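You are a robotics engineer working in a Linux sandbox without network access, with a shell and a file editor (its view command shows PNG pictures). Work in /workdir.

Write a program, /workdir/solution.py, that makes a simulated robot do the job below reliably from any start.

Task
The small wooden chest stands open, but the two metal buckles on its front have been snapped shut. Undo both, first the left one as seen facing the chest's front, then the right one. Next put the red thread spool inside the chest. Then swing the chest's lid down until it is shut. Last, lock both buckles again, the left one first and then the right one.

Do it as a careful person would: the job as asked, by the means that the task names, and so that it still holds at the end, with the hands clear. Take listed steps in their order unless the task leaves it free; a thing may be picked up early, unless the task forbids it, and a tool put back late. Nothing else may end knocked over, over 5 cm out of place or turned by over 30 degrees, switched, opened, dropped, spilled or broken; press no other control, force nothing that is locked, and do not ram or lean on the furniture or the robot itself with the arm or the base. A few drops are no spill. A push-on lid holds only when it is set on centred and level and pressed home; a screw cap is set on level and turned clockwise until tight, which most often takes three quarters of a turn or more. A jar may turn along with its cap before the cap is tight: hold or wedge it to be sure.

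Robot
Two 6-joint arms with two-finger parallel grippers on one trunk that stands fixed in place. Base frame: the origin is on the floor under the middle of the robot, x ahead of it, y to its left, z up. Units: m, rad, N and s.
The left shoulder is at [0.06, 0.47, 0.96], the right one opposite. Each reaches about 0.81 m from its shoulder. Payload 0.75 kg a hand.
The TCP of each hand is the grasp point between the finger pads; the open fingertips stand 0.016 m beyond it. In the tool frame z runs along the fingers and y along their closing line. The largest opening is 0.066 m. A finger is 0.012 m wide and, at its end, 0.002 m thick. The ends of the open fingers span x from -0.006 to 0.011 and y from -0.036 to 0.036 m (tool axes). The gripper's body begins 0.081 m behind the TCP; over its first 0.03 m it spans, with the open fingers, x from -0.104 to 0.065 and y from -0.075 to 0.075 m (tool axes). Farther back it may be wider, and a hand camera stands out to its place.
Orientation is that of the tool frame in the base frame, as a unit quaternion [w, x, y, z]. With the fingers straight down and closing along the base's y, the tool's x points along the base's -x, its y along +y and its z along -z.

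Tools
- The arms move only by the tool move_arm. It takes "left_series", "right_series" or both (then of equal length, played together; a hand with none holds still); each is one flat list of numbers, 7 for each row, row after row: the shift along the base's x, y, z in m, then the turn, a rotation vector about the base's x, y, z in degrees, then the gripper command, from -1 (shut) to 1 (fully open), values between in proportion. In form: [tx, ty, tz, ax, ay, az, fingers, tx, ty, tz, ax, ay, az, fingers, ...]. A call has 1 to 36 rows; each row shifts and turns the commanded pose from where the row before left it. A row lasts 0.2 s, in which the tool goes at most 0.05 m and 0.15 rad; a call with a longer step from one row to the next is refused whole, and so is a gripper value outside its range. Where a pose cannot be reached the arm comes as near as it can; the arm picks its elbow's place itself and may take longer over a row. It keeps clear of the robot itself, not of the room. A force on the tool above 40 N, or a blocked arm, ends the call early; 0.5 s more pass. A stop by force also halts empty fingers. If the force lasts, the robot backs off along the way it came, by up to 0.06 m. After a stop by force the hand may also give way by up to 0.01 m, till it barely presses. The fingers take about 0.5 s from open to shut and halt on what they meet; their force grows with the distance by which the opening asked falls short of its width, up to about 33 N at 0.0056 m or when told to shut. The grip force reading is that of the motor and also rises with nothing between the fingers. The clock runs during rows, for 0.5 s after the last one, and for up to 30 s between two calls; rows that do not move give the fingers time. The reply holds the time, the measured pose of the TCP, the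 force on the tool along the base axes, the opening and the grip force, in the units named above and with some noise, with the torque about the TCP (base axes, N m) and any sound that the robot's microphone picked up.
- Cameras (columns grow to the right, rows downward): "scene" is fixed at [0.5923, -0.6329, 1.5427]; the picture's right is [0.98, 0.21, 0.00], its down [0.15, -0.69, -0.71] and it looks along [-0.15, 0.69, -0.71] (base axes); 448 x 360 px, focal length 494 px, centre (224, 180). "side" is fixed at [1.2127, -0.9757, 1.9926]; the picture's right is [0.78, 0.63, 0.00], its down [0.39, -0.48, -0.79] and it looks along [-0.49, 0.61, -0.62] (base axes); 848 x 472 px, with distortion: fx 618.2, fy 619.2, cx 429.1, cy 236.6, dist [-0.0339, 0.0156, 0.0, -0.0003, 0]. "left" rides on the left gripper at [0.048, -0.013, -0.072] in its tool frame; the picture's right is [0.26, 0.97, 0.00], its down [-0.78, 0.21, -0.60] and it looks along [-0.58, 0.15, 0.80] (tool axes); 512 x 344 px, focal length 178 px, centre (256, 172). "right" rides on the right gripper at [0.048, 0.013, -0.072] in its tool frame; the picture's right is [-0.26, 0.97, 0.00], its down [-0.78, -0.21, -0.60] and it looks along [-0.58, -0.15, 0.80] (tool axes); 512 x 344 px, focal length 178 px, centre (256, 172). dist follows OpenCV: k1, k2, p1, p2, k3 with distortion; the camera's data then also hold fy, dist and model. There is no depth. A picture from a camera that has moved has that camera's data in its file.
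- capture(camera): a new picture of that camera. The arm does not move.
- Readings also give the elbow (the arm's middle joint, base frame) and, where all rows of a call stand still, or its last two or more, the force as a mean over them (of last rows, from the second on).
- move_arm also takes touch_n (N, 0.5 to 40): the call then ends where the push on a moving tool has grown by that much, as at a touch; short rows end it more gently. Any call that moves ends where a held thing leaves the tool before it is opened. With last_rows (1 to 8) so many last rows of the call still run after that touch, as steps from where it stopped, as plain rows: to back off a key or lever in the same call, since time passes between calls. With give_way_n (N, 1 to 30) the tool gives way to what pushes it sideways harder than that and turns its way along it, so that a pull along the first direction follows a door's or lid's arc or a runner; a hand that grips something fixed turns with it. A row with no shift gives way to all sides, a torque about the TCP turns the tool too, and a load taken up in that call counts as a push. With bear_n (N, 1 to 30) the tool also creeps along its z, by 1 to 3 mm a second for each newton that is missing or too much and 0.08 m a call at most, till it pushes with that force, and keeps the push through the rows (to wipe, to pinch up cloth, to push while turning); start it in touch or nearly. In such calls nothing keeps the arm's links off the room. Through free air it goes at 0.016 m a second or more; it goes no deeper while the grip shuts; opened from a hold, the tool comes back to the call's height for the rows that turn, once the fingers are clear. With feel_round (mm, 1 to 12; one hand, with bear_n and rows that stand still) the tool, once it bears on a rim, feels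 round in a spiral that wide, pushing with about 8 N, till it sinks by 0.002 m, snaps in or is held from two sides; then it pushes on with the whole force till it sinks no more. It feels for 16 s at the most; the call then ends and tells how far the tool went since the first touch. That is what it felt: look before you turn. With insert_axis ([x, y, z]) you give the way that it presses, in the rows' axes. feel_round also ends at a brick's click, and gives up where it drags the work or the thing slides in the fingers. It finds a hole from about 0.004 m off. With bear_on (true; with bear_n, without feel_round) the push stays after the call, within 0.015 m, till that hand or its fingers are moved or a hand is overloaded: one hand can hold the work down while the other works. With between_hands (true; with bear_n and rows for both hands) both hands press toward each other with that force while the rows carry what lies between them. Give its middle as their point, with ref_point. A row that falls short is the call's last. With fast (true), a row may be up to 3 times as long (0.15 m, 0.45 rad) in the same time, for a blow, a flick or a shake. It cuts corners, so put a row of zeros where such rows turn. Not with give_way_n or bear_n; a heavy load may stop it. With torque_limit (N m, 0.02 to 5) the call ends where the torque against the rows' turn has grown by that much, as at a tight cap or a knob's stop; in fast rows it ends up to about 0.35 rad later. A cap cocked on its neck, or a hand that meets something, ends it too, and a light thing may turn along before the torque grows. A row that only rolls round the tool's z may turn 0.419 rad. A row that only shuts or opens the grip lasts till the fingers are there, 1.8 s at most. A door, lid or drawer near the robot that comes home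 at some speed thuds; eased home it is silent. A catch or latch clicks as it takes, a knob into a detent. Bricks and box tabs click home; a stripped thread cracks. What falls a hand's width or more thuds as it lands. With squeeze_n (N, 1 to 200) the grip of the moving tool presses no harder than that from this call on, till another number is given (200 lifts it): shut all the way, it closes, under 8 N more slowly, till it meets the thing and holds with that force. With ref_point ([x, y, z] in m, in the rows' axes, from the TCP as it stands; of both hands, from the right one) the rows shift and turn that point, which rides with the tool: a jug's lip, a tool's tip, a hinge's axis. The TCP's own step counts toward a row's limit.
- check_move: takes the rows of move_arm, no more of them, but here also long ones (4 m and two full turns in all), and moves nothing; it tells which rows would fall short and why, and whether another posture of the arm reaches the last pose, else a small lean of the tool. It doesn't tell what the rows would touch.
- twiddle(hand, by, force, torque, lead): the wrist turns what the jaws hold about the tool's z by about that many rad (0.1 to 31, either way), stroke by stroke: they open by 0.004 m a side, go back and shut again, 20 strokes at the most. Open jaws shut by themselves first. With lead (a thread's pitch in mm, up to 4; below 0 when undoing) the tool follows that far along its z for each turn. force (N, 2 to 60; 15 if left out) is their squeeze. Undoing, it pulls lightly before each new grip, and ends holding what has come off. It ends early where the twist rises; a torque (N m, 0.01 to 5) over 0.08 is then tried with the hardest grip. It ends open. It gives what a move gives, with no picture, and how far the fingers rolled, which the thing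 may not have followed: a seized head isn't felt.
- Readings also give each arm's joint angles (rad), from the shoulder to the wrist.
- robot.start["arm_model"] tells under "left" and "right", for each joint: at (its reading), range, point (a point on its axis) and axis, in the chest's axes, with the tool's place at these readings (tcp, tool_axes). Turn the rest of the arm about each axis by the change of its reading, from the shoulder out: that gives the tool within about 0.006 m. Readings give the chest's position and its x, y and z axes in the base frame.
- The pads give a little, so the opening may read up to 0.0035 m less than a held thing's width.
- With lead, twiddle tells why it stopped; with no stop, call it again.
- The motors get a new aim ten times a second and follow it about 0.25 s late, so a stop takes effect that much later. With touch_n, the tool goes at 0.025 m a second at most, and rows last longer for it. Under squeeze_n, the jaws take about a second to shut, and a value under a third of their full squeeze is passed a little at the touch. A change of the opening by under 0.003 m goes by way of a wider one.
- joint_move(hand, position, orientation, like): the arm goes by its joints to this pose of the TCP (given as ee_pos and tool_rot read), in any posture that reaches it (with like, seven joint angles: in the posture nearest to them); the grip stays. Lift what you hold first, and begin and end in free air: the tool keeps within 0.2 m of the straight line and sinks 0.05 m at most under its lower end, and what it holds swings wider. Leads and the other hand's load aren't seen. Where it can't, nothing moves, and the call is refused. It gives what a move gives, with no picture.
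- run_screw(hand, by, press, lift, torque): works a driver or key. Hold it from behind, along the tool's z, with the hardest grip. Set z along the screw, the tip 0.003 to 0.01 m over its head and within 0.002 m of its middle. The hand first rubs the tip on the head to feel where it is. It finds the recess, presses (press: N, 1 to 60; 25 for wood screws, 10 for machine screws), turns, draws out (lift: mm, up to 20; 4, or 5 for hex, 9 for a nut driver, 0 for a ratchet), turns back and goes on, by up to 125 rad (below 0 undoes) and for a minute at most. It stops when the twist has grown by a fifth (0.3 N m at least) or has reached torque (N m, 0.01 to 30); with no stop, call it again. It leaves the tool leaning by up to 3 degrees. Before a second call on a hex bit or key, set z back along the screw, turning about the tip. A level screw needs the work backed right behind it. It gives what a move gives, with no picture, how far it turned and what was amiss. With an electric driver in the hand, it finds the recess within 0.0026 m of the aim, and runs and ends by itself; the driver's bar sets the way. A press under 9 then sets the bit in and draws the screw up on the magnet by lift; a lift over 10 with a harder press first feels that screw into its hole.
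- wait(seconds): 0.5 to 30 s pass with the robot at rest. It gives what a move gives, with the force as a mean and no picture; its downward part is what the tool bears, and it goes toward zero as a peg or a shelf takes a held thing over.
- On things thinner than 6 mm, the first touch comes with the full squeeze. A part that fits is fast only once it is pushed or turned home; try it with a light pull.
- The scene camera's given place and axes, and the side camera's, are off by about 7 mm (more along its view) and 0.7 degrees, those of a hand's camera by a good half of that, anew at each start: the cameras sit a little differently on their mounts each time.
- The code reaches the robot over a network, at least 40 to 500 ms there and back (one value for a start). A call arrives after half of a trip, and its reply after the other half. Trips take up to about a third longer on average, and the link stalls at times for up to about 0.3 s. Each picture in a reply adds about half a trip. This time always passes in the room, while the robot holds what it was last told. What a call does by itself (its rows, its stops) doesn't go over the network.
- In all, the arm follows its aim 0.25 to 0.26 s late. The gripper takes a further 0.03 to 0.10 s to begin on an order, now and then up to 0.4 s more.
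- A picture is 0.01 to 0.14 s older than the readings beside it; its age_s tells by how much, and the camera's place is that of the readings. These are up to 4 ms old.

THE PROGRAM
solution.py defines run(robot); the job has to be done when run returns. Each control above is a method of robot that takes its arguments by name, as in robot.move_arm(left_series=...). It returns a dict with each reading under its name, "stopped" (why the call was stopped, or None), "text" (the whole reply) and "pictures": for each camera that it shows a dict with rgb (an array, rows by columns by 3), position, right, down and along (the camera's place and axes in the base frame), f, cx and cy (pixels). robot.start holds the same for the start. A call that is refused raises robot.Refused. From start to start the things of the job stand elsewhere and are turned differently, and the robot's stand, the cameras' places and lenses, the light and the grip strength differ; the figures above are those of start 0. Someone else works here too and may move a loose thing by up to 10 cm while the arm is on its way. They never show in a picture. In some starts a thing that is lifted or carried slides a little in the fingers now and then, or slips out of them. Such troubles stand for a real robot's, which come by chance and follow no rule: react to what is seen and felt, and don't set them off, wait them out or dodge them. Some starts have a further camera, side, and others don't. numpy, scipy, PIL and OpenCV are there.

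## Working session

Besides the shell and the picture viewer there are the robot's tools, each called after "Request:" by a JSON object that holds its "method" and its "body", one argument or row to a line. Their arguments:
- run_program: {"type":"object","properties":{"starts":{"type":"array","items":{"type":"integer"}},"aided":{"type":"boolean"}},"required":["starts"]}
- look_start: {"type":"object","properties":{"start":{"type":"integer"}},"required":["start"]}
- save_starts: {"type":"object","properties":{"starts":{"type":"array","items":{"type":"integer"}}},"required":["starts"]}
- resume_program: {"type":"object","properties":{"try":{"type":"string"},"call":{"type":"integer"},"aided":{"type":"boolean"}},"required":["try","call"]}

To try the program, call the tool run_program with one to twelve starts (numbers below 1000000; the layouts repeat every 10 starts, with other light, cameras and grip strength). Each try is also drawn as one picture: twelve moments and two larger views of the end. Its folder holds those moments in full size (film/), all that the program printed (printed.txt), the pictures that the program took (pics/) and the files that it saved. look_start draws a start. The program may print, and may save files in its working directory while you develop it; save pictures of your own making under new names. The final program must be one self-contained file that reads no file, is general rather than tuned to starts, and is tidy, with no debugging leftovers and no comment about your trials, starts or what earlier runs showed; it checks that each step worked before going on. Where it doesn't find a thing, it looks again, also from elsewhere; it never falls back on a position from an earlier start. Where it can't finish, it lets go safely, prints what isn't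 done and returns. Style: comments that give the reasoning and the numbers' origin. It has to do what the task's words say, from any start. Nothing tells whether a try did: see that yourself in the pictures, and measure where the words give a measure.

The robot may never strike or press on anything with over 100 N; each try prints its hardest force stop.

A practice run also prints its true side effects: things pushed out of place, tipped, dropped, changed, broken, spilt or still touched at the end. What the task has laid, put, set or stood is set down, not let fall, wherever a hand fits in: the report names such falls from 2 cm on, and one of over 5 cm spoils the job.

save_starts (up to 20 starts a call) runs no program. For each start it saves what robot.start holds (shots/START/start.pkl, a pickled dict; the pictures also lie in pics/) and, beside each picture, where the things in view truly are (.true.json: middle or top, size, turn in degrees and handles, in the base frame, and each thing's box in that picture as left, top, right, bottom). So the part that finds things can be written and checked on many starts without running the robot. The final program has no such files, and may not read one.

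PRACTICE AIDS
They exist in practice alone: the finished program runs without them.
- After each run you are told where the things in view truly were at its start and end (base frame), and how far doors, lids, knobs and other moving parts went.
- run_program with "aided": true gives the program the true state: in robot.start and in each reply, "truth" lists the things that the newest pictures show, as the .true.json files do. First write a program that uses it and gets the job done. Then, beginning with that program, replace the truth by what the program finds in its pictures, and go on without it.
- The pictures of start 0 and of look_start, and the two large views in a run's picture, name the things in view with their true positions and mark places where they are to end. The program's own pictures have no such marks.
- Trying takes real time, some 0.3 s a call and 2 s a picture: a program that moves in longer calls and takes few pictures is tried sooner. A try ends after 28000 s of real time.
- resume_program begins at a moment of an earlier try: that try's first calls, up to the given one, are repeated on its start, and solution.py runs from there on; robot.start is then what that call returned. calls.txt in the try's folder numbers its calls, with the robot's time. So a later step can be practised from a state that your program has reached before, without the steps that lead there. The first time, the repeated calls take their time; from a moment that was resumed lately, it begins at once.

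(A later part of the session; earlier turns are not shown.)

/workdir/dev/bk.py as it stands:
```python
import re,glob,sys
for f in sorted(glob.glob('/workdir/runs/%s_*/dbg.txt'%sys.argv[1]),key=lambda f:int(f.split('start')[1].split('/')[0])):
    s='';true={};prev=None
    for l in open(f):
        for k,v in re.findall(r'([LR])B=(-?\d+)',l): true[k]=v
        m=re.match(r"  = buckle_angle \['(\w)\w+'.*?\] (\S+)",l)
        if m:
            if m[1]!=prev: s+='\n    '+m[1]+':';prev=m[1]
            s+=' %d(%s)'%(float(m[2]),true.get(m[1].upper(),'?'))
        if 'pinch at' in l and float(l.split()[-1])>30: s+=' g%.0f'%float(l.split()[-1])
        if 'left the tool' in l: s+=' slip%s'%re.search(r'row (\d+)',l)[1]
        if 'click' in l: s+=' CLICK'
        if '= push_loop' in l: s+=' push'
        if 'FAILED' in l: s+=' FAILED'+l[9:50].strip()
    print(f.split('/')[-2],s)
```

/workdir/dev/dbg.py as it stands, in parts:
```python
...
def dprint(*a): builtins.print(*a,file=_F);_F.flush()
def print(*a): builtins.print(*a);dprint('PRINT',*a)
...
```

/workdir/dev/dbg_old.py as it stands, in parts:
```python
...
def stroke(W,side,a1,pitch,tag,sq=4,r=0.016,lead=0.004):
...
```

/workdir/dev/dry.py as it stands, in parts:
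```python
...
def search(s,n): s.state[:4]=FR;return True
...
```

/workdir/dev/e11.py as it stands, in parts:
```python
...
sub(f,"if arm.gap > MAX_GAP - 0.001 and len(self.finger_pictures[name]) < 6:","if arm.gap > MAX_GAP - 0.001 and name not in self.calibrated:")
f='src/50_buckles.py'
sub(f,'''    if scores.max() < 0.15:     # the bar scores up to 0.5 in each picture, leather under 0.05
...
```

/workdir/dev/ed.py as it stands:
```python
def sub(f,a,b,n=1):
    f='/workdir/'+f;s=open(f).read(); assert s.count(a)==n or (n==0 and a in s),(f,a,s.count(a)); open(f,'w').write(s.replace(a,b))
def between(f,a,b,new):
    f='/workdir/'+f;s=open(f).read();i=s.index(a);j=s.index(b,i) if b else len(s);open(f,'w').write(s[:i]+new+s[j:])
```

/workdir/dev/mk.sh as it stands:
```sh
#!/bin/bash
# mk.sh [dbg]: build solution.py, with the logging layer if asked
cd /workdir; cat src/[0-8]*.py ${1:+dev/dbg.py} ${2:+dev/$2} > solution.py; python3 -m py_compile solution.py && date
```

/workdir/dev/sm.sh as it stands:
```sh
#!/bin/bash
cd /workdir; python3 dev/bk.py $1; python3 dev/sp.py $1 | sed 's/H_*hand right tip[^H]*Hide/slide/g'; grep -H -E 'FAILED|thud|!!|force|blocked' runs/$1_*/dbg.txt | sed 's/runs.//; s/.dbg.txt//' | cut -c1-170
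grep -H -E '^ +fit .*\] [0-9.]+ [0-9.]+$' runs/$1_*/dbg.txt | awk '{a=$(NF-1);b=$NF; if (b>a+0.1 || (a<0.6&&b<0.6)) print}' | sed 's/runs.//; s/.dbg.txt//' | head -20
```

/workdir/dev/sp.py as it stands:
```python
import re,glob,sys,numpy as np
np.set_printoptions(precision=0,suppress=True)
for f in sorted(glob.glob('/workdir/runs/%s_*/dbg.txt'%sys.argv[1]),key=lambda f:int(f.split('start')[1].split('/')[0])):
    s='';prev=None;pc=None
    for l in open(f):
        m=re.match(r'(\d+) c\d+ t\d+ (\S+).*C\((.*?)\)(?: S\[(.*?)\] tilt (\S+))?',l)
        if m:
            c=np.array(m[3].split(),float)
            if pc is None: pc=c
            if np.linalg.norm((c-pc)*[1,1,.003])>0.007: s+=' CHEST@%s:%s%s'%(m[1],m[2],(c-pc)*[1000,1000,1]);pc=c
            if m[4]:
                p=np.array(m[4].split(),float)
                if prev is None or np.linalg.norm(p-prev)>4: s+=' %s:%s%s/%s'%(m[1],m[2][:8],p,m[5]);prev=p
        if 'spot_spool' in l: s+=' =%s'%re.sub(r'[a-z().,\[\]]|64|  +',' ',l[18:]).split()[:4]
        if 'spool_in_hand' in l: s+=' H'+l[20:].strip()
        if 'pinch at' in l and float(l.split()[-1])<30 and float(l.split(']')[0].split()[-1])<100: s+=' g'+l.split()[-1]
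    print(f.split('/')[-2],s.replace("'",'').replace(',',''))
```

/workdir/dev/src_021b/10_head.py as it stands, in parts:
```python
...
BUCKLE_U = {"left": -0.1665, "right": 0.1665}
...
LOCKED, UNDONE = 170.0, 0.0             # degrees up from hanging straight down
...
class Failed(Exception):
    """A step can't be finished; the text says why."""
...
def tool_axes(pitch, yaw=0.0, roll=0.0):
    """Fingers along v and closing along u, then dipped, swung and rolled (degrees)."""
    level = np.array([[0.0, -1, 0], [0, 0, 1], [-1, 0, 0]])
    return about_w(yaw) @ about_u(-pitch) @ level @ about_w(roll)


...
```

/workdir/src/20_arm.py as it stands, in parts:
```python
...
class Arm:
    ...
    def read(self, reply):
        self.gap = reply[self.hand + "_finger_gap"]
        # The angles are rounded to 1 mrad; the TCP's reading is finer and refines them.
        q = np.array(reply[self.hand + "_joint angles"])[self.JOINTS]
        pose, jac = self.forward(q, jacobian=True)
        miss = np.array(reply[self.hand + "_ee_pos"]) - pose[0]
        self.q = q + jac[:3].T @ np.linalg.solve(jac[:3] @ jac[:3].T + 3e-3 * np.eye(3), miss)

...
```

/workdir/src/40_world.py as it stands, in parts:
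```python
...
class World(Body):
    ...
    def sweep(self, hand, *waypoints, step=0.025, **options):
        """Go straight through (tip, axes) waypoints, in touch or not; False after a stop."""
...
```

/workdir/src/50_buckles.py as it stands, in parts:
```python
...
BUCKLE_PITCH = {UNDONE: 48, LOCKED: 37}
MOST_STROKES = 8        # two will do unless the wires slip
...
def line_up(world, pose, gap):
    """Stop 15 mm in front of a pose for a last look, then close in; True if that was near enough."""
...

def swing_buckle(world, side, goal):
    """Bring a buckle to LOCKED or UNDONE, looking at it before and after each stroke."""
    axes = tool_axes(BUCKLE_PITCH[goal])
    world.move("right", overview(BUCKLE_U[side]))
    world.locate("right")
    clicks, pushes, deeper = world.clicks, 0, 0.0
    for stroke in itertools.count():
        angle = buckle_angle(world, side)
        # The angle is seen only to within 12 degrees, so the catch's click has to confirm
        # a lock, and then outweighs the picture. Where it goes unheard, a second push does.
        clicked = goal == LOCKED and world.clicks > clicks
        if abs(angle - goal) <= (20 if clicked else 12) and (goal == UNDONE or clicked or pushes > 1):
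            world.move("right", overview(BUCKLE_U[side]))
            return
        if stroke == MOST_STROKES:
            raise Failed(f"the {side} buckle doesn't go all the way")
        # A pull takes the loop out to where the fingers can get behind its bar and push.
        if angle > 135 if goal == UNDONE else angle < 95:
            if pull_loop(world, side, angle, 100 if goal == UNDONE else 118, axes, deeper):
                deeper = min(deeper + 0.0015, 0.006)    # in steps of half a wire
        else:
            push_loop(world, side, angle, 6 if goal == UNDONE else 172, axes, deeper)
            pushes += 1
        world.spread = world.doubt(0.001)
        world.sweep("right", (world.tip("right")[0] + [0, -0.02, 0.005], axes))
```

View /workdir/pics/m.png

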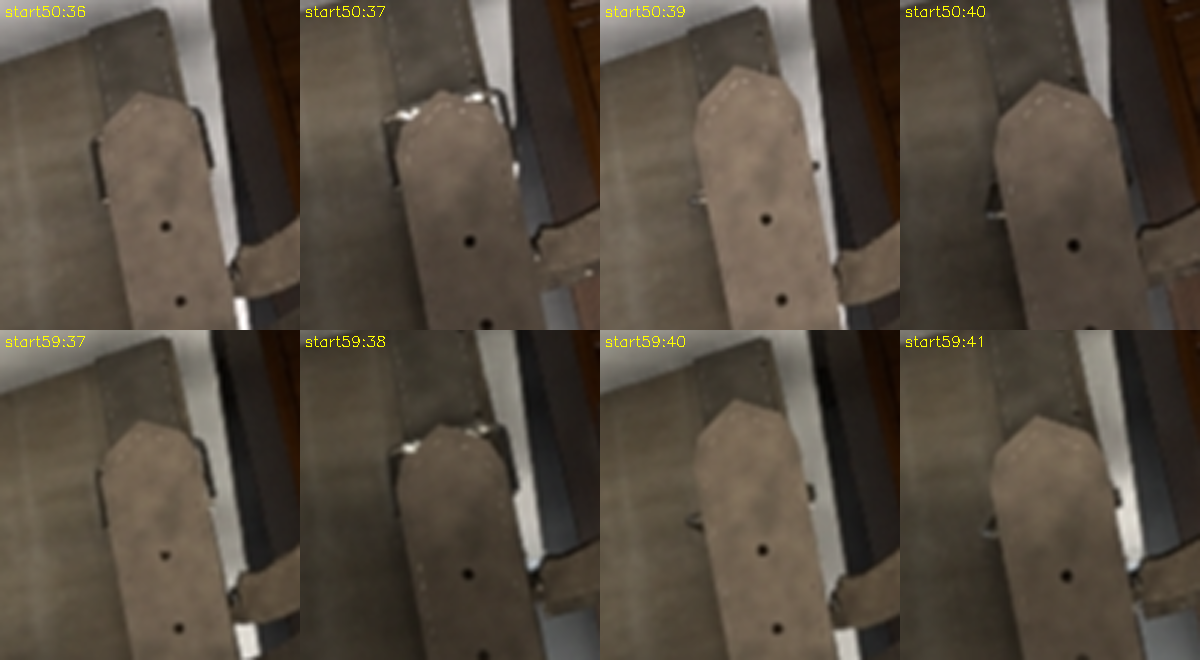

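```bash
cd /workdir/dev && export OMP_NUM_THREADS=1 && python3 - <<'E'
from ed import *
between('src/50_buckles.py','def swing_buckle','    axes = tool_axes(BUCKLE_PITCH[goal])','''def flatten_strap(world, side, axes):
    """Press a strap to the front: with it 10 degrees out, the loop swings up behind it."""
    # Its face is at v = -0.093, and the fingers' upper corners lead their middle by 3 mm.
    flat, before = [(np.array([BUCKLE_U[side], v, 0.085]), axes) for v in (-0.096, -0.112)]
    line_up(world, before, 0.008)
    world.sweep("right", flat, step=0.005)
    world.sweep("right", before)


def swing_buckle(world, side, goal):
    """Bring a buckle to LOCKED or UNDONE, looking at it before and after each stroke."""
''')
sub('src/50_buckles.py','''    clicks, pushes, deeper = world.clicks, 0, 0.0
''','''    clicks, place, pushes, deeper = world.clicks, world.state[:2], 0, 0.0
''')
sub('src/50_buckles.py','''        if stroke == MOST_STROKES:
            raise Failed(f"the {side} buckle doesn't go all the way")
''','''        # Strokes that shove the chest along instead are given up early.
        if stroke == MOST_STROKES or np.linalg.norm(world.state[:2] - place) > 0.012:
            raise Failed(f"the {side} buckle doesn't go all the way")
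        if goal == LOCKED and angle < 45:       # the loop has yet to pass the strap's tip
            flatten_strap(world, side, axes)
''')
E
./mk.sh && python3 dry.py | cut -c1-120 && cat > x5.py <<'E'

# ---- the strap's angle after it was pressed
_fs=flatten_strap
def flatten_strap(world,side,axes):
    _fs(world,side,axes);_pl[0]=1
_pl=[0]
E
./mk.sh dbg
```

```text
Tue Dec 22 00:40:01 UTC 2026
The job is done.
0 190s r:swing_buckle e1.46 w0.21 l0.49 | r:stow_spool e1.34 w0.21 l0.58 | l:take_lid e1.81 w0.97 l0.59 | l:swing_lid e2
The job is done.
1 188s r:swing_buckle e1.21 w0.21 l0.37 | r:stow_spool e1.00 w0.36 l0.41 | l:take_lid e1.79 w0.97 l0.64 | l:swing_lid e2
The job is done.
2 188s r:swing_buckle e1.22 w0.22 l0.38 | r:stow_spool e1.00 w0.27 l0.41 | l:take_lid e1.81 w0.98 l0.63 | l:swing_lid e2
The job is done.
3 189s r:swing_buckle e1.19 w0.21 l0.36 | r:stow_spool e1.08 w0.29 l0.45 | l:take_lid e2.08 w1.05 l0.32 | l:swing_lid e2
The job is done.
4 189s r:swing_buckle e1.21 w0.21 l0.37 | r:stow_spool e1.00 w0.31 l0.41 | l:take_lid e1.79 w0.97 l0.64 | l:swing_lid e2
The job is done.
8 190s r:swing_buckle e1.44 w0.20 l0.48 | r:stow_spool e1.43 w0.14 l0.55 | l:take_lid e2.09 w1.04 l0.26 | l:swing_lid e2
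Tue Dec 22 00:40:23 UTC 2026
```

```bash
cd /workdir/dev && cat > x4.py <<'E'

# ---- injected: the lid's swing is off
_sl=swing_lid
def swing_lid(world,end,radius):
    dprint('BIAS  = swing_lid to %.1f'%end)
    _sl(world,end-14,radius)
E
./mk.sh dbg x4.py
```

```text
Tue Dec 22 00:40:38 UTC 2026
```

Request:
{"method": "run_program", "body": {
  "starts": [50,59,64,65,66,73],
  "aided": true
}}

```text
start 50: the program ran to its end; ended at 342 s after 189 calls; force stops 0; side effects: none; picture: runs/024_start50/film.png
truly, at the start (base frame, m): left chest buckle middle [0.382, 0.023, 0.842], turned to 170.0 degrees (shut 170.0, open 0.0); right chest buckle middle [0.617, -0.212, 0.842], turned to 170.0 degrees (shut 170.0, open 0.0); thread spool middle [0.439, -0.073, 0.781], turned -19.0 degrees; wooden chest middle [0.565, -0.029, 0.833], turned -45.0 degrees; chest lid middle [0.65, 0.056, 0.992], turned to 95.0 degrees (shut 0.0, open 95.0); sponge middle [0.46, 0.544, 1.029]; water jug middle [0.346, 0.714, 1.085], turned 155.0 degrees; top right pine drawer middle [0.525, 0.592, 0.872], slid to 0.0 (shut 0.0, open 0.3); left lid strap middle [0.52, 0.154, 1.039], turned to 88.0 degrees (shut 0.0, open -100.0); spray bottle trigger middle [0.582, 0.8, 1.238], turned to -0.0 degrees (shut 0.0, open 20.0)
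truly, at the end (base frame, m): left chest buckle middle [0.384, 0.026, 0.842], turned to 170.0 degrees (shut 170.0, open 0.0); right chest buckle middle [0.617, -0.212, 0.842], turned to 169.9 degrees (shut 170.0, open 0.0); thread spool middle [0.606, -0.114, 0.893], turned 0.0 degrees; wooden chest middle [0.567, -0.028, 0.833], turned -45.0 degrees; chest lid middle [0.568, -0.027, 0.932], turned to -0.0 degrees (shut 0.0, open 95.0); right lid strap middle [0.62, -0.21, 0.861], turned to 0.6 degrees (shut 0.0, open -100.0); sponge middle [0.46, 0.544, 1.029]; water jug middle [0.346, 0.714, 1.085], turned 155.0 degrees; notions box lid middle [0.643, -0.103, 0.863], turned -45.0 degrees; right chest handle middle [0.693, -0.192, 0.829], turned to -50.0 degrees (shut -50.0, open 78.0); notions box middle [0.55, -0.009, 0.793], turned -45.0 degrees; left lid strap middle [0.386, 0.028, 0.861], turned to 0.5 degrees (shut 0.0, open -100.0); top right pine drawer middle [0.525, 0.592, 0.872], slid to 0.0 (shut 0.0, open 0.3)
truly, parts that move: left chest buckle turns from 170 (shut) to 0 (open) degrees: 170 at the start, 2.6 to 170 on the way, 170 at the end; right chest buckle turns from 170 (shut) to 0 (open) degrees: 170 at the start, 1.2 to 170 on the way, 169.9 at the end; chest lid turns from 0 (shut) to 95 (open) degrees: 95 at the start, -0 to 95 on the way, -0 at the end; top right pine drawer slides from 0 (shut) to 300 (open) mm: 0 at the start, 0 to 0 on the way, 0 at the end; left lid strap turns from 0 (shut) to -100 (open) degrees: 88 at the start, -26.6 to 88.5 on the way, 0.5 at the end; spray bottle trigger turns from 0 (shut) to 20 (open) degrees: -0 at the start, -0 to -0 on the way, -0 at the end; left chest handle turns from -50 (shut) to 78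 (open) degrees: -0.2 at the start, -2.3 to -0.2 on the way, -2.3 at the end; right chest handle turns from -50 (shut) to 78 (open) degrees: -50 at the start, -50 to -50 on the way, -50 at the end
The job is done.

start 59: the program ran to its end; ended at 284 s after 190 calls; force stops 0; side effects: none; picture: runs/024_start59/film.png
truly, at the start (base frame, m): left chest buckle middle [0.382, 0.023, 0.842], turned to 170.0 degrees (shut 170.0, open 0.0); right chest buckle middle [0.617, -0.212, 0.842], turned to 170.0 degrees (shut 170.0, open 0.0); thread spool middle [0.419, -0.071, 0.781], turned 122.0 degrees; wooden chest middle [0.565, -0.029, 0.833], turned -45.0 degrees; chest lid middle [0.65, 0.056, 0.992], turned to 95.0 degrees (shut 0.0, open 95.0); sponge middle [0.46, 0.544, 1.029]; water jug middle [0.346, 0.714, 1.085], turned 155.0 degrees; top right pine drawer middle [0.525, 0.592, 0.872], slid to 0.0 (shut 0.0, open 0.3); left lid strap middle [0.52, 0.154, 1.039], turned to 88.0 degrees (shut 0.0, open -100.0); kettle switch middle [0.227, 0.881, 1.051], turned to 0.0 degrees (shut 0.0, open 14.0); spray bottle trigger middle [0.582, 0.8, 1.238], turned to -0.0 degrees (shut 0.0, open 20.0); spray bottle middle [0.615, 0.785, 1.148], turned -25.0 degrees
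truly, at the end (base frame, m): left chest buckle middle [0.385, 0.028, 0.842], turned to 170.0 degrees (shut 170.0, open 0.0); right chest buckle middle [0.617, -0.21, 0.842], turned to 169.9 degrees (shut 170.0, open 0.0); thread spool middle [0.607, -0.111, 0.893], turned 130.0 degrees; wooden chest middle [0.568, -0.026, 0.833], turned -46.0 degrees; chest lid middle [0.568, -0.026, 0.932], turned to -0.0 degrees (shut 0.0, open 95.0); right lid strap middle [0.619, -0.208, 0.861], turned to 0.6 degrees (shut 0.0, open -100.0); sponge middle [0.46, 0.544, 1.029]; notions box lid middle [0.643, -0.102, 0.863], turned -46.0 degrees; water jug middle [0.346, 0.714, 1.085], turned 155.0 degrees; right chest handle middle [0.692, -0.191, 0.829], turned to -50.0 degrees (shut -50.0, open 78.0); notions box middle [0.55, -0.007, 0.793], turned -46.0 degrees; left lid strap middle [0.387, 0.03, 0.861], turned to 0.6 degrees (shut 0.0, open -100.0); top right pine drawer middle [0.525, 0.592, 0.872], slid to 0.0 (shut 0.0, open 0.3)
truly, parts that move: left chest buckle turns from 170 (shut) to 0 (open) degrees: 170 at the start, 0.4 to 170 on the way, 170 at the end; right chest buckle turns from 170 (shut) to 0 (open) degrees: 170 at the start, -0 to 170 on the way, 169.9 at the end; chest lid turns from 0 (shut) to 95 (open) degrees: 95 at the start, -0 to 95 on the way, -0 at the end; top right pine drawer slides from 0 (shut) to 300 (open) mm: 0 at the start, 0 to 0 on the way, 0 at the end; left lid strap turns from 0 (shut) to -100 (open) degrees: 88 at the start, -23.7 to 88.4 on the way, 0.6 at the end; kettle switch turns from 0 (shut) to 14 (open) degrees: 0 at the start, 0 to 0 on the way, 0 at the end; spray bottle trigger turns from 0 (shut) to 20 (open)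 degrees: -0 at the start, -0 to -0 on the way, -0 at the end; left chest handle turns from -50 (shut) to 78 (open) degrees: -0.2 at the start, -2 to -0.2 on the way, -2 at the end
The job is done.

start 64: the program ran to its end; ended at 292 s after 194 calls; force stops 0; side effects: none; picture: runs/024_start64/film.png
truly, at the start (base frame, m): left chest buckle middle [0.417, 0.059, 0.842], turned to 170.0 degrees (shut 170.0, open 0.0); right chest buckle middle [0.653, -0.177, 0.842], turned to 170.0 degrees (shut 170.0, open 0.0); thread spool middle [0.472, -0.042, 0.781], turned 163.0 degrees; wooden chest middle [0.601, 0.007, 0.833], turned -45.0 degrees; chest lid middle [0.685, 0.092, 0.992], turned to 95.0 degrees (shut 0.0, open 95.0); sponge middle [0.495, 0.58, 1.029]; water jug middle [0.382, 0.75, 1.085], turned 155.0 degrees; left lid strap middle [0.555, 0.19, 1.039], turned to 88.0 degrees (shut 0.0, open -100.0); top right pine drawer middle [0.56, 0.628, 0.872], slid to 0.0 (shut 0.0, open 0.3)
truly, at the end (base frame, m): left chest buckle middle [0.422, 0.062, 0.842], turned to 170.0 degrees (shut 170.0, open 0.0); right chest buckle middle [0.653, -0.178, 0.842], turned to 169.9 degrees (shut 170.0, open 0.0); thread spool middle [0.642, -0.077, 0.893], turned -178.0 degrees; wooden chest middle [0.604, 0.007, 0.833], turned -46.0 degrees; chest lid middle [0.605, 0.007, 0.932], turned to -0.0 degrees (shut 0.0, open 95.0); right lid strap middle [0.655, -0.176, 0.861], turned to 0.6 degrees (shut 0.0, open -100.0); notions box lid middle [0.679, -0.069, 0.863], turned -46.0 degrees; sponge middle [0.495, 0.58, 1.029]; right chest handle middle [0.728, -0.159, 0.829], turned to -50.0 degrees (shut -50.0, open 78.0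); water jug middle [0.382, 0.75, 1.085], turned 155.0 degrees; notions box middle [0.587, 0.026, 0.793], turned -46.0 degrees; left lid strap middle [0.424, 0.064, 0.861], turned to 0.5 degrees (shut 0.0, open -100.0); top right pine drawer middle [0.56, 0.628, 0.872], slid to 0.0 (shut 0.0, open 0.3)
truly, parts that move: left chest buckle turns from 170 (shut) to 0 (open) degrees: 170 at the start, 0 to 170 on the way, 170 at the end; right chest buckle turns from 170 (shut) to 0 (open) degrees: 170 at the start, -0 to 170 on the way, 169.9 at the end; chest lid turns from 0 (shut) to 95 (open) degrees: 95 at the start, -0 to 95 on the way, -0 at the end; left lid strap turns from 0 (shut) to -100 (open) degrees: 88 at the start, -32.6 to 88.7 on the way, 0.5 at the end; top right pine drawer slides from 0 (shut) to 300 (open) mm: 0 at the start, 0 to 0 on the way, 0 at the end; left chest handle turns from -50 (shut) to 78 (open) degrees: -0.2 at the start, -2.1 to -0.2 on the way, -2.1 at the end; right chest handle turns from -50 (shut) to 78 (open) degrees: -50 at the start, -50 to -50 on the way, -50 at the end; right lid strap turns from 0 (shut) to -100 (open) degrees: 88 at the start, -26.6 to 88.7 on the way, 0.6 at the end
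The job is done.

start 65: the program ran to its end; ended at 311 s after 189 calls; force stops 0; side effects: none; picture: runs/024_start65/film.png
truly, at the start (base frame, m): left chest buckle middle [0.382, 0.023, 0.842], turned to 170.0 degrees (shut 170.0, open 0.0); right chest buckle middle [0.617, -0.212, 0.842], turned to 170.0 degrees (shut 170.0, open 0.0); thread spool middle [0.385, -0.032, 0.781], turned -76.0 degrees; wooden chest middle [0.565, -0.029, 0.833], turned -45.0 degrees; chest lid middle [0.65, 0.056, 0.992], turned to 95.0 degrees (shut 0.0, open 95.0); sponge middle [0.46, 0.544, 1.029]; water jug middle [0.346, 0.714, 1.085], turned 155.0 degrees; top right pine drawer middle [0.525, 0.592, 0.872], slid to 0.0 (shut 0.0, open 0.3); left lid strap middle [0.52, 0.154, 1.039], turned to 88.0 degrees (shut 0.0, open -100.0); spray bottle trigger middle [0.582, 0.8, 1.238], turned to -0.0 degrees (shut 0.0, open 20.0); kettle switch middle [0.227, 0.881, 1.051], turned to 0.0 degrees (shut 0.0, open 14.0)
truly, at the end (base frame, m): left chest buckle middle [0.385, 0.027, 0.842], turned to 170.0 degrees (shut 170.0, open 0.0); right chest buckle middle [0.619, -0.21, 0.842], turned to 170.0 degrees (shut 170.0, open 0.0); thread spool middle [0.607, -0.11, 0.893], turned -67.0 degrees; wooden chest middle [0.568, -0.026, 0.833], turned -45.0 degrees; chest lid middle [0.569, -0.026, 0.932], turned to -0.0 degrees (shut 0.0, open 95.0); right lid strap middle [0.621, -0.208, 0.861], turned to 0.5 degrees (shut 0.0, open -100.0); sponge middle [0.46, 0.544, 1.029]; notions box lid middle [0.644, -0.102, 0.863], turned -46.0 degrees; right chest handle middle [0.694, -0.19, 0.829], turned to -50.0 degrees (shut -50.0, open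 78.0); water jug middle [0.346, 0.714, 1.085], turned 155.0 degrees; notions box middle [0.551, -0.007, 0.793], turned -45.0 degrees; left lid strap middle [0.387, 0.029, 0.861], turned to 0.5 degrees (shut 0.0, open -100.0); top right pine drawer middle [0.525, 0.592, 0.872], slid to 0.0 (shut 0.0, open 0.3)
truly, parts that move: left chest buckle turns from 170 (shut) to 0 (open) degrees: 170 at the start, 4.1 to 170 on the way, 170 at the end; right chest buckle turns from 170 (shut) to 0 (open) degrees: 170 at the start, 0.7 to 170 on the way, 170 at the end; chest lid turns from 0 (shut) to 95 (open) degrees: 95 at the start, -0 to 95 on the way, -0 at the end; top right pine drawer slides from 0 (shut) to 300 (open) mm: 0 at the start, 0 to 0 on the way, 0 at the end; left lid strap turns from 0 (shut) to -100 (open) degrees: 88 at the start, -19.3 to 88.4 on the way, 0.5 at the end; spray bottle trigger turns from 0 (shut) to 20 (open) degrees: -0 at the start, -0 to -0 on the way, -0 at the end; kettle switch turns from 0 (shut) to 14 (open) degrees: 0 at the start, 0 to 0 on the way, 0 at the end; left chest handle turns from -50 (shut) to 78 (open) degrees: -0.2 at the start, -1.8 to -0.2 on the way, -1.8 at the end
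The job is done.

start 66: the program ran to its end; ended at 313 s after 190 calls; force stops 0; side effects: none; picture: runs/024_start66/film.png
truly, at the start (base frame, m): left chest buckle middle [0.382, 0.023, 0.842], turned to 170.0 degrees (shut 170.0, open 0.0); right chest buckle middle [0.617, -0.212, 0.842], turned to 170.0 degrees (shut 170.0, open 0.0); thread spool middle [0.518, -0.155, 0.781], turned 87.0 degrees; wooden chest middle [0.565, -0.029, 0.833], turned -45.0 degrees; chest lid middle [0.65, 0.056, 0.992], turned to 95.0 degrees (shut 0.0, open 95.0); sponge middle [0.46, 0.544, 1.029]; water jug middle [0.346, 0.714, 1.085], turned 155.0 degrees; top right pine drawer middle [0.525, 0.592, 0.872], slid to 0.0 (shut 0.0, open 0.3); left lid strap middle [0.52, 0.154, 1.039], turned to 88.0 degrees (shut 0.0, open -100.0); kettle switch middle [0.227, 0.881, 1.051], turned to 0.0 degrees (shut 0.0, open 14.0); left chest handle middle [0.391, 0.109, 0.845], turned to -0.2 degrees (shut -50.0, open 78.0); spray bottle trigger middle [0.582, 0.8, 1.238], turned to -0.0 degrees (shut 0.0, open 20.0); spray bottle middle [0.615, 0.785, 1.148], turned -25.0 degrees
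truly, at the end (base frame, m): left chest buckle middle [0.385, 0.026, 0.842], turned to 170.0 degrees (shut 170.0, open 0.0); right chest buckle middle [0.618, -0.211, 0.842], turned to 169.9 degrees (shut 170.0, open 0.0); thread spool middle [0.605, -0.11, 0.893], turned 77.0 degrees; wooden chest middle [0.568, -0.027, 0.833], turned -45.0 degrees; chest lid middle [0.568, -0.027, 0.932], turned to -0.0 degrees (shut 0.0, open 95.0); right lid strap middle [0.621, -0.209, 0.861], turned to 0.5 degrees (shut 0.0, open -100.0); sponge middle [0.46, 0.544, 1.029]; notions box lid middle [0.644, -0.103, 0.863], turned -45.0 degrees; water jug middle [0.346, 0.714, 1.085], turned 155.0 degrees; right chest handle middle [0.694, -0.191, 0.829], turned to -50.0 degrees (shut -50.0, open 78.0); notions box middle [0.55, -0.009, 0.793], turned -45.0 degrees; left lid strap middle [0.387, 0.028, 0.861], turned to 0.6 degrees (shut 0.0, open -100.0); top right pine drawer middle [0.525, 0.592, 0.872], slid to 0.0 (shut 0.0, open 0.3); kettle switch middle [0.227, 0.881, 1.051], turned to 0.0 degrees (shut 0.0, open 14.0)
truly, parts that move: left chest buckle turns from 170 (shut) to 0 (open) degrees: 170 at the start, -0 to 170 on the way, 170 at the end; right chest buckle turns from 170 (shut) to 0 (open) degrees: 170 at the start, 0 to 170 on the way, 169.9 at the end; chest lid turns from 0 (shut) to 95 (open) degrees: 95 at the start, -0 to 95 on the way, -0 at the end; top right pine drawer slides from 0 (shut) to 300 (open) mm: 0 at the start, 0 to 0 on the way, 0 at the end; left lid strap turns from 0 (shut) to -100 (open) degrees: 88 at the start, -11.6 to 88.6 on the way, 0.6 at the end; kettle switch turns from 0 (shut) to 14 (open) degrees: 0 at the start,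 0 to 0 on the way, 0 at the end; left chest handle turns from -50 (shut) to 78 (open) degrees: -0.2 at the start, -2.1 to -0.2 on the way, -2.1 at the end; spray bottle trigger turns from 0 (shut) to 20 (open) degrees: -0 at the start, -0 to -0 on the way, -0 at the end
The job is done.

start 73: the program ran to its end; ended at 284 s after 192 calls; force stops 0; side effects: none; picture: runs/024_start73/film.png
truly, at the start (base frame, m): left chest buckle middle [0.347, 0.129, 0.842], turned to 170.0 degrees (shut 170.0, open 0.0); right chest buckle middle [0.588, -0.101, 0.842], turned to 170.0 degrees (shut 170.0, open 0.0); thread spool middle [0.373, -0.012, 0.781], turned -82.0 degrees; wooden chest middle [0.532, 0.081, 0.833], turned -44.0 degrees; chest lid middle [0.615, 0.168, 0.992], turned to 95.0 degrees (shut 0.0, open 95.0); left lid strap middle [0.482, 0.263, 1.039], turned to 88.0 degrees (shut 0.0, open -100.0); left chest handle middle [0.355, 0.215, 0.845], turned to -0.2 degrees (shut -50.0, open 78.0)
truly, at the end (base frame, m): left chest buckle middle [0.35, 0.131, 0.842], turned to 170.0 degrees (shut 170.0, open 0.0); right chest buckle middle [0.589, -0.1, 0.842], turned to 170.0 degrees (shut 170.0, open 0.0); thread spool middle [0.575, 0.001, 0.893], turned -73.0 degrees; wooden chest middle [0.534, 0.082, 0.833], turned -44.0 degrees; chest lid middle [0.535, 0.083, 0.932], turned to -0.0 degrees (shut 0.0, open 95.0); right lid strap middle [0.591, -0.098, 0.861], turned to 0.6 degrees (shut 0.0, open -100.0); sponge middle [0.389, 0.615, 1.029]; notions box lid middle [0.612, 0.008, 0.863], turned -44.0 degrees; right chest handle middle [0.664, -0.079, 0.829], turned to -50.0 degrees (shut -50.0, open 78.0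); water jug middle [0.275, 0.785, 1.085], turned 155.0 degrees; notions box middle [0.517, 0.1, 0.793], turned -44.0 degrees; left lid strap middle [0.352, 0.133, 0.861], turned to 0.5 degrees (shut 0.0, open -100.0); top right pine drawer middle [0.454, 0.663, 0.872], slid to 0.0 (shut 0.0, open 0.3)
truly, parts that move: left chest buckle turns from 170 (shut) to 0 (open) degrees: 170 at the start, 2.7 to 170 on the way, 170 at the end; right chest buckle turns from 170 (shut) to 0 (open) degrees: 170 at the start, 2.5 to 170 on the way, 170 at the end; chest lid turns from 0 (shut) to 95 (open) degrees: 95 at the start, -0 to 95 on the way, -0 at the end; left lid strap turns from 0 (shut) to -100 (open) degrees: 88 at the start, -36 to 88.4 on the way, 0.5 at the end; left chest handle turns from -50 (shut) to 78 (open) degrees: -0.2 at the start, -1.7 to -0.2 on the way, -1.7 at the end; top right pine drawer slides from 0 (shut) to 300 (open) mm: 0 at the start, 0 to 0 on the way, 0 at the end; right chest handle turns from -50 (shut) to 78 (open) degrees: -50 at the start, -50 to -50 on the way, -50 at the end; right lid strap turns from 0 (shut) to -100 (open) degrees: 88 at the start, -29.4 to 88.4 on the way, 0.6 at the end
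The job is done.
```

```bash
cd /workdir && cat > dev/fl.py <<'E'
import sys,glob,re
for r in sys.argv[1:]:
  for f in sorted(glob.glob('/workdir/runs/%s_*/dbg.txt'%r)):
    L=open(f).read().split('\n');out=[]
    for i,l in enumerate(L):
        m=re.match(r'   > c\d+ flatten_strap r to \[\s*(\S+)\s+-96\.\s.*miss (\[.*?\])',l)
        if m:
            s='L' if float(m[1])<0 else 'R'
            g=lambda ls:next((re.search(s+r'LS=(\S+).*C(\(.*?\))',x).groups() for x in ls if s+'LS=' in x),None)
            out.append('%s %s->%s miss %s'%(s,g(L[i::-1]),g(L[i:]),m[2]))
    print(f.split('/')[3],*out,sep='\n   ')
E
python3 dev/fl.py 024; bash dev/sm.sh 024 | cut -c1-200
```

```text
024_start50
   L ('-0', '(0.566 -0.029 -45)')->('0', '(0.566 -0.029 -45)') miss [-0.1 -0.5  0.7]
   R ('-6', '(0.567 -0.028 -45)')->('1', '(0.567 -0.028 -45)') miss [ 0.1 -0.8 -1.1]
024_start59
   L ('-0', '(0.567 -0.027 -46)')->('1', '(0.567 -0.027 -46)') miss [ 0.3  0.2 -1. ]
   R ('-8', '(0.568 -0.026 -46)')->('1', '(0.568 -0.026 -46)') miss [-0.5 -0.6 -0.5]
024_start64
   L ('-1', '(0.604 0.007 -46)')->('1', '(0.604 0.007 -46)') miss [-1.1 -0.3  0.3]
   R ('-6', '(0.604 0.007 -46)')->('0', '(0.604 0.007 -46)') miss [-0.4 -1.7 -1.3]
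024_start65
   L ('0', '(0.567 -0.027 -46)')->('1', '(0.567 -0.027 -46)') miss [-1.1  0.8  0.2]
   R ('-8', '(0.567 -0.027 -46)')->('1', '(0.568 -0.026 -46)') miss [ 0.8 -0.3 -0.2]
024_start66
   L ('-1', '(0.567 -0.028 -45)')->('1', '(0.567 -0.028 -45)') miss [-0.6 -0.5 -1.5]
   R ('-7', '(0.567 -0.027 -46)')->('1', '(0.567 -0.027 -46)') miss [-0.1 -0.3 -2.1]
024_start73
   L ('-0', '(0.534 0.082 -44)')->('1', '(0.534 0.082 -44)') miss [-0.9  0.1 -1.4]
   R ('-5', '(0.534 0.082 -44)')->('1', '(0.534 0.082 -44)') miss [-1.2  0.1  0.7]
024_start50 
    l: 168(170) g38 95(97) push 4(3)
    r: 167(170) g37 101(102) push 2(2)
    l: 6(3) g37 124(127) CLICK push 164(170)
    r: 6(2) g37 122(124) CLICK push 164(170)
024_start59 
    l: 168(170) g37 105(107) push 2(1)
    r: 168(170) g38 106(106) push 1(1)
    l: 2(1) g38 119(121) CLICK push 165(170)
    r: 0(1) g37 113(114) CLICK push 165(170)
024_start64 
    l: 168(170) g38 100(101) push 2(0)
    r: 170(170) g37 105(105) push 2(2)
    l: 2(0) g38 117(119) CLICK push 166(170)
    r: 6(2) g37 118(120) CLICK push 165(170)
024_start65 
    l: 170(170) g38 97(99) push 7(5)
    r: 168(170) g37 95(94) push 0(1)
    l: 6(5) g37 117(119) CLICK push 165(170)
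    r: 0(1) g37 112(113) CLICK push 165(170)
024_start66 
    l: 169(170) g37 98(100) push 1(-0)
    r: 169(170) g37 102(102) push 1(1)
    l: 1(-0) g38 119(122) CLICK push 166(170)
    r: 0(1) g38 115(116) CLICK push 166(170)
024_start73 
    l: 168(170) g38 95(95) push 3(3)
    r: 169(170) g37 95(95) push 2(3)
    l: 6(3) g37 116(118) CLICK push 164(170)
    r: 6(2) g37 120(122) CLICK push 165(170)
024_start50  0:search[ -58. -120.   21.]/0 =[898 0 -58 -122] =[911 0 -55 -118] g23.4 22:spool_in[ 85. -31. 187.]/0 slide 0 23:spool_vi[ 89. -32. 133.]/0 =[887 0 96 -22]
024_start59  0:search[ -74. -133.   21.]/0 =[921 0 -74 -135] =[935 0 -71 -131] g23.2 22:spool_in[ 83. -30. 185.]/0 slide 0 23:spool_vi[ 88. -31. 133.]/0 =[8 0 94 -21]
024_start64  0:search[ -57. -126.   21.]/0 =[827 0 -56 -127] =[914 0 -53 -124] g23.1 22:spool_in[ 85. -32. 184.]/1 slide 0 23:spool_vi[ 87. -32. 133.]/0 =[829 0 91 -23]
024_start65  0:search[-125. -129.   21.]/0 =[957 0 -126 -132] =[944 0 -124 -128] g23.6 22:spool_in[ 84. -29. 187.]/0 slide 0 23:spool_vi[ 87. -30. 133.]/0 =[877 0 92 -20]
024_start66  0:search[  56. -122.   21.]/0 =[876 0 58 -124] =[908 0 56 -121] g23.8 22:spool_in[ 86. -32. 187.]/1 slide 0 23:spool_vi[ 86. -32. 133.]/0 =[813 0 92 -22]
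024_start73  0:search[ -50. -177.   21.]/0 =[N] =[990 0 -54 -178] =[948 0 -48 -176] g23.5 23:spool_in[ 84. -30. 187.]/1 slide 0 24:spool_vi[ 86. -30. 133.]/0 =[935 0 91 -22]
024_start59:   ! 111 move_arm withdraw t 184.4 ['heard: thud']
024_start65:   ! 110 move_arm withdraw t 198.9 ['heard: thud']
```

```bash
cd /workdir && grep -H 'thud' runs/018_*/dbg.txt runs/02[0-4]_*/dbg.txt | sed 's/runs.//; s/.dbg.txt//' | cut -c1-110; for s in 024_start59 024_start65 024_start66 022_start44; do echo == $s; grep -E 'pinch at.* (19|20|21)[0-9]\.|lower_lid r|thud|take_right_strap r to' runs/$s/dbg.txt | cut -c1-200; done
```

```text
018_start21:   ! 104 move_arm lower_lid t 157.7 ['heard: thud']
018_start27:   ! 102 move_arm lower_lid t 147.3 ['heard: thud']
020_start34:   ! 118 move_arm lower_lid t 219.7 ['heard: thud']
020_start48:   ! 125 move_arm pull_loop t 202.3 ['heard: thud']
021_start41:   ! 107 move_arm lower_lid t 196.1 ['heard: thud']
021_start42:   ! 118 move_arm lower_lid t 200.5 ['heard: thud']
021_start44:   ! 128 move_arm withdraw t 234.0 ['heard: thud']
021_start44:   ! 147 move_arm pull_loop t 268.1 ['heard: thud', 'stopped in row 10 (right hand): the held thin
022_start44:   ! 109 move_arm lower_lid t 198.5 ['heard: thud']
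022_start54:   ! 111 move_arm withdraw t 214.4 ['heard: thud']
023_start57:   ! 141 move_arm withdraw t 248.5 ['heard: thud']
023_start59:   ! 114 move_arm withdraw t 193.9 ['heard: thud']
023_start62:   ! 142 move_arm withdraw t 253.0 ['heard: thud']
024_start59:   ! 111 move_arm withdraw t 184.4 ['heard: thud']
024_start65:   ! 110 move_arm withdraw t 198.9 ['heard: thud']
== 024_start59
   > c96 take_right_strap r to [174.1 -84.8 214. ] miss [-0.8 -0.1 -1.8] | dq [ -39  451 -501  384   -8 -344] err [ 3  0  2 -9 -5  6] lag [ 3  2 15 -4 -3  4] F [-17  -4   1] gap 50.4
   > c98 take_right_strap r to [174.1 -41.5 189. ] miss [ 0.4 -0.8 -1.7] | dq [  42  158 -188  -62  -22   87] err [ 0  0  3 -3 -2 -2] lag [-2  2 15  4  6 -4] F [-19  -7   2] gap 50.4
   > c100 take_right_strap r to [166.9 -82.4 198. ] miss [ 0.   0.7 -4.4] | dq [   1 -113   34 -499  154  475] err [ 1 11 -9 -9  7 12] lag [-2 48 16  4 -3 -4] F [ -2   0 -11] gap 25.8
   > c106 lower_lid r to [165.3 -96.5 173.6] miss [-0.2 -1.7 -3.4] | dq [ -10  -20  122  115  -74 -134] err [-2  2  4  0  5  9] lag [ 3 48 -4 -4  6  4] F [21  6 -4] gap 25.8
   > c107 lower_lid r to [ 163.9 -105.5  129.1] miss [-0.5 -0.5 -3.6] | dq [  -4   38   92  203  -91 -240] err [  1   7  -6 -23   6  34] lag [ 3  2 -4 -4  6  4] F [3 1 5] gap 25.8
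   > c108 lower_lid r to [ 163.3 -106.1  106.1] miss [-1.4 -1.4 -4.6] | dq [   0   32   26  136  -39 -157] err [-1  6  4 10  4  3] lag [ 3  2 -4 -4  6  4] F [4 1 4] gap 25.8
   > c110 lower_lid r to [ 162.6 -103.9   82.9] miss [-1.1  1.3 -3.8] | dq [   4   42   -3  100  -27 -122] err [ 2 11 -7 -2  2 17] lag [-2  2 16 -4  6  4] F [-13  -4   5] gap 26.1
   ! 111 move_arm withdraw t 184.4 ['heard: thud']
== 024_start65
   > c95 take_right_strap r to [174.1 -84.8 214. ] miss [-1.8  0.3  0.6] | dq [ -39  458 -492  395  -24 -364] err [ 2 -1 -1 -6  3  1] lag [ 2  2 16 -4 -3  4] F [-16  -3   2] gap 49.6
   > c97 take_right_strap r to [174.1 -41.5 189. ] miss [-0.6  0.8 -0.8] | dq [  43  160 -180  -58  -30   85] err [ 2  3 -2 -3 -1  4] lag [-3  2 16  4  6 -4] F [-16  -7   3] gap 49.6
   > c99 take_right_strap r to [166.9 -82.4 198. ] miss [ 0.4 -0.6 -5. ] | dq [  -1 -111   33 -485  159  463] err [-1  8 -1 -2  5 -1] lag [-2 48 15  4 -3 -4] F [  2   0 -11] gap 26.0
   > c105 lower_lid r to [165.3 -96.5 173.6] miss [ 1.3 -2.1 -3.8] | dq [  -8  -18  118  117  -75 -134] err [-3  2  5 -1  0  5] lag [ 2 48 -4 -4  6  4] F [19  5 -4] gap 25.6
   > c106 lower_lid r to [ 163.9 -105.5  129.1] miss [ 0.2 -2.  -3.8] | dq [  -3   38   91  205  -87 -237] err [-2  2  7  2 -2  5] lag [ 2  3 -4 -4  6  4] F [ 3 -1  5] gap 25.7
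   > c107 lower_lid r to [ 163.3 -106.1  106.1] miss [-0.1 -1.1 -4.2] | dq [   2   36   15  113  -31 -130] err [ -1   5   6  20  -4 -12] lag [-2  3 -4 -4  6  4] F [ 3 -1  5] gap 25.7
   > c109 lower_lid r to [ 162.6 -103.9   82.9] miss [ 0.1  1.4 -2.8] | dq [   5   42   -4   93  -22 -108] err [ 1  9 -5  8 -3  3] lag [-2  3 15 -4  6  4] F [-11  -4   6] gap 25.7
   ! 110 move_arm withdraw t 198.9 ['heard: thud']
== 024_start66
   > c95 take_right_strap r to [174.4 -81.  219. ] miss [-0.8 -0.6  0.7] | dq [ -38  456 -516  372   -8 -331] err [  2  -4   2 -16  -3  12] lag [ 3  5 14 -4 -3  4] F [-16  -3   0] gap 49.4
   > c97 take_right_strap r to [174.4 -37.7 194. ] miss [ 1.7 -0.8 -0.6] | dq [  39  160 -180  -44  -23   71] err [ -2   1  -4 -22   3  14] lag [-1  5 14  4  6 -4] F [-18  -7   1] gap 49.4
      pinch at [175.9 -36.3 194.7] gap 28.4
   > c99 take_right_strap r to [167.3 -78.6 202.9] miss [-0.  -0.9 -1.3] | dq [  -2 -107   28 -478  165  453] err [  0   2  -3 -10   8  12] lag [-2 49 12  4 -3 -4] F [ -1   0 -10] gap 25.5
   > c105 lower_lid r to [165.3 -96.5 173.6] miss [-0.1 -0.9 -2.2] | dq [ -14  -16  144  154  -92 -180] err [  0   2   0 -11   4  17] lag [ 3  6 -5 -4  6  4] F [3 1 6] gap 25.5
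   > c106 lower_lid r to [ 163.9 -105.5  129.1] miss [ 0.  -1.6 -2.6] | dq [  -6   39   95  220  -89 -254] err [ -1   1   2 -11   2  24] lag [ 3  6 -5 -4  6  4] F [3 2 5] gap 25.7
   > c107 lower_lid r to [ 163.3 -106.1  106.1] miss [-0.  -2.2 -3.3] | dq [   2   37   19  128  -34 -151] err [-2  2  4 -6  3 20] lag [ 3  6 -5 -4  6  4] F [1 0 4] gap 25.4
   > c109 lower_lid r to [ 162.6 -103.9   82.9] miss [-0.9 -3.  -4.3] | dq [   5   46   -1  121  -27 -144] err [-1  1 10  6 -1 15] lag [-2  6 -5 -4  6  4] F [-8 -3  7] gap 26.1
== 022_start44
   > c95 take_right_strap r to [175.2 -68.6 232.9] miss [-0.5 -2.1 -0.8] | dq [ -46  487 -689  153   55 -100] err [-1 -6 11  1  0 -8] lag [ 2  6 16  4 -3 -4] F [-18  -5  -2] gap 49.6
   > c97 take_right_strap r to [175.2 -25.2 208. ] miss [-0.6 -0.8 -1.8] | dq [  38  187 -269 -121   23  162] err [ 2 -2  8 -5 -4  0] lag [-3  6 16  4 -3 -4] F [-21  -9  -1] gap 49.6
      pinch at [175.9 -25.2 207.1] gap 28.9
   > c99 take_right_strap r to [168.5 -66.1 216.9] miss [-1.5 -1.2 -4.7] | dq [   2 -103   35 -294  211  277] err [ 2  0 11 -1 -2  2] lag [-2 49 18  4 -3 -4] F [  0   2 -10] gap 24.4
   > c105 lower_lid r to [165.3 -96.5 173.6] miss [-1.  -2.2 -6.3] | dq [ -19  -79  291  163 -180 -207] err [-1  2 15 13 -6 14] lag [ 2 49 -3 -4  6  4] F [22  9 -4] gap 25.0
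   > c106 lower_lid r to [ 163.9 -105.5  129.1] miss [-0.5 -1.7 -4.6] | dq [  -4   27   92  148  -98 -199] err [-1  3  9 14 -4  3] lag [ 2  5 -3 -4  6  4] F [2 1 6] gap 25.9
   > c107 lower_lid r to [ 163.3 -106.1  106.1] miss [-0.8 -2.7 -6. ] | dq [  2  32  13  74 -36 -99] err [ -2   3  14  31  -4 -14] lag [ 2  5 -3 -4  6  4] F [1 1 4] gap 25.9
   ! 109 move_arm lower_lid t 198.5 ['heard: thud']
   > c109 lower_lid r to [ 162.6 -103.9   82.9] miss [0.7 2.1 5.8] | dq [  6  42 -14  53 -28 -76] err [ 0 -6  0 20 -6  1] lag [-2  5 18 -4  6  4] F [-7 -3  7] gap 25.6
```

```bash
cd /workdir/dev && rm -rf src_024 && cp -r ../src src_024 && ./mk.sh dbg
```

```text
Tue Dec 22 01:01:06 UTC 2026
```

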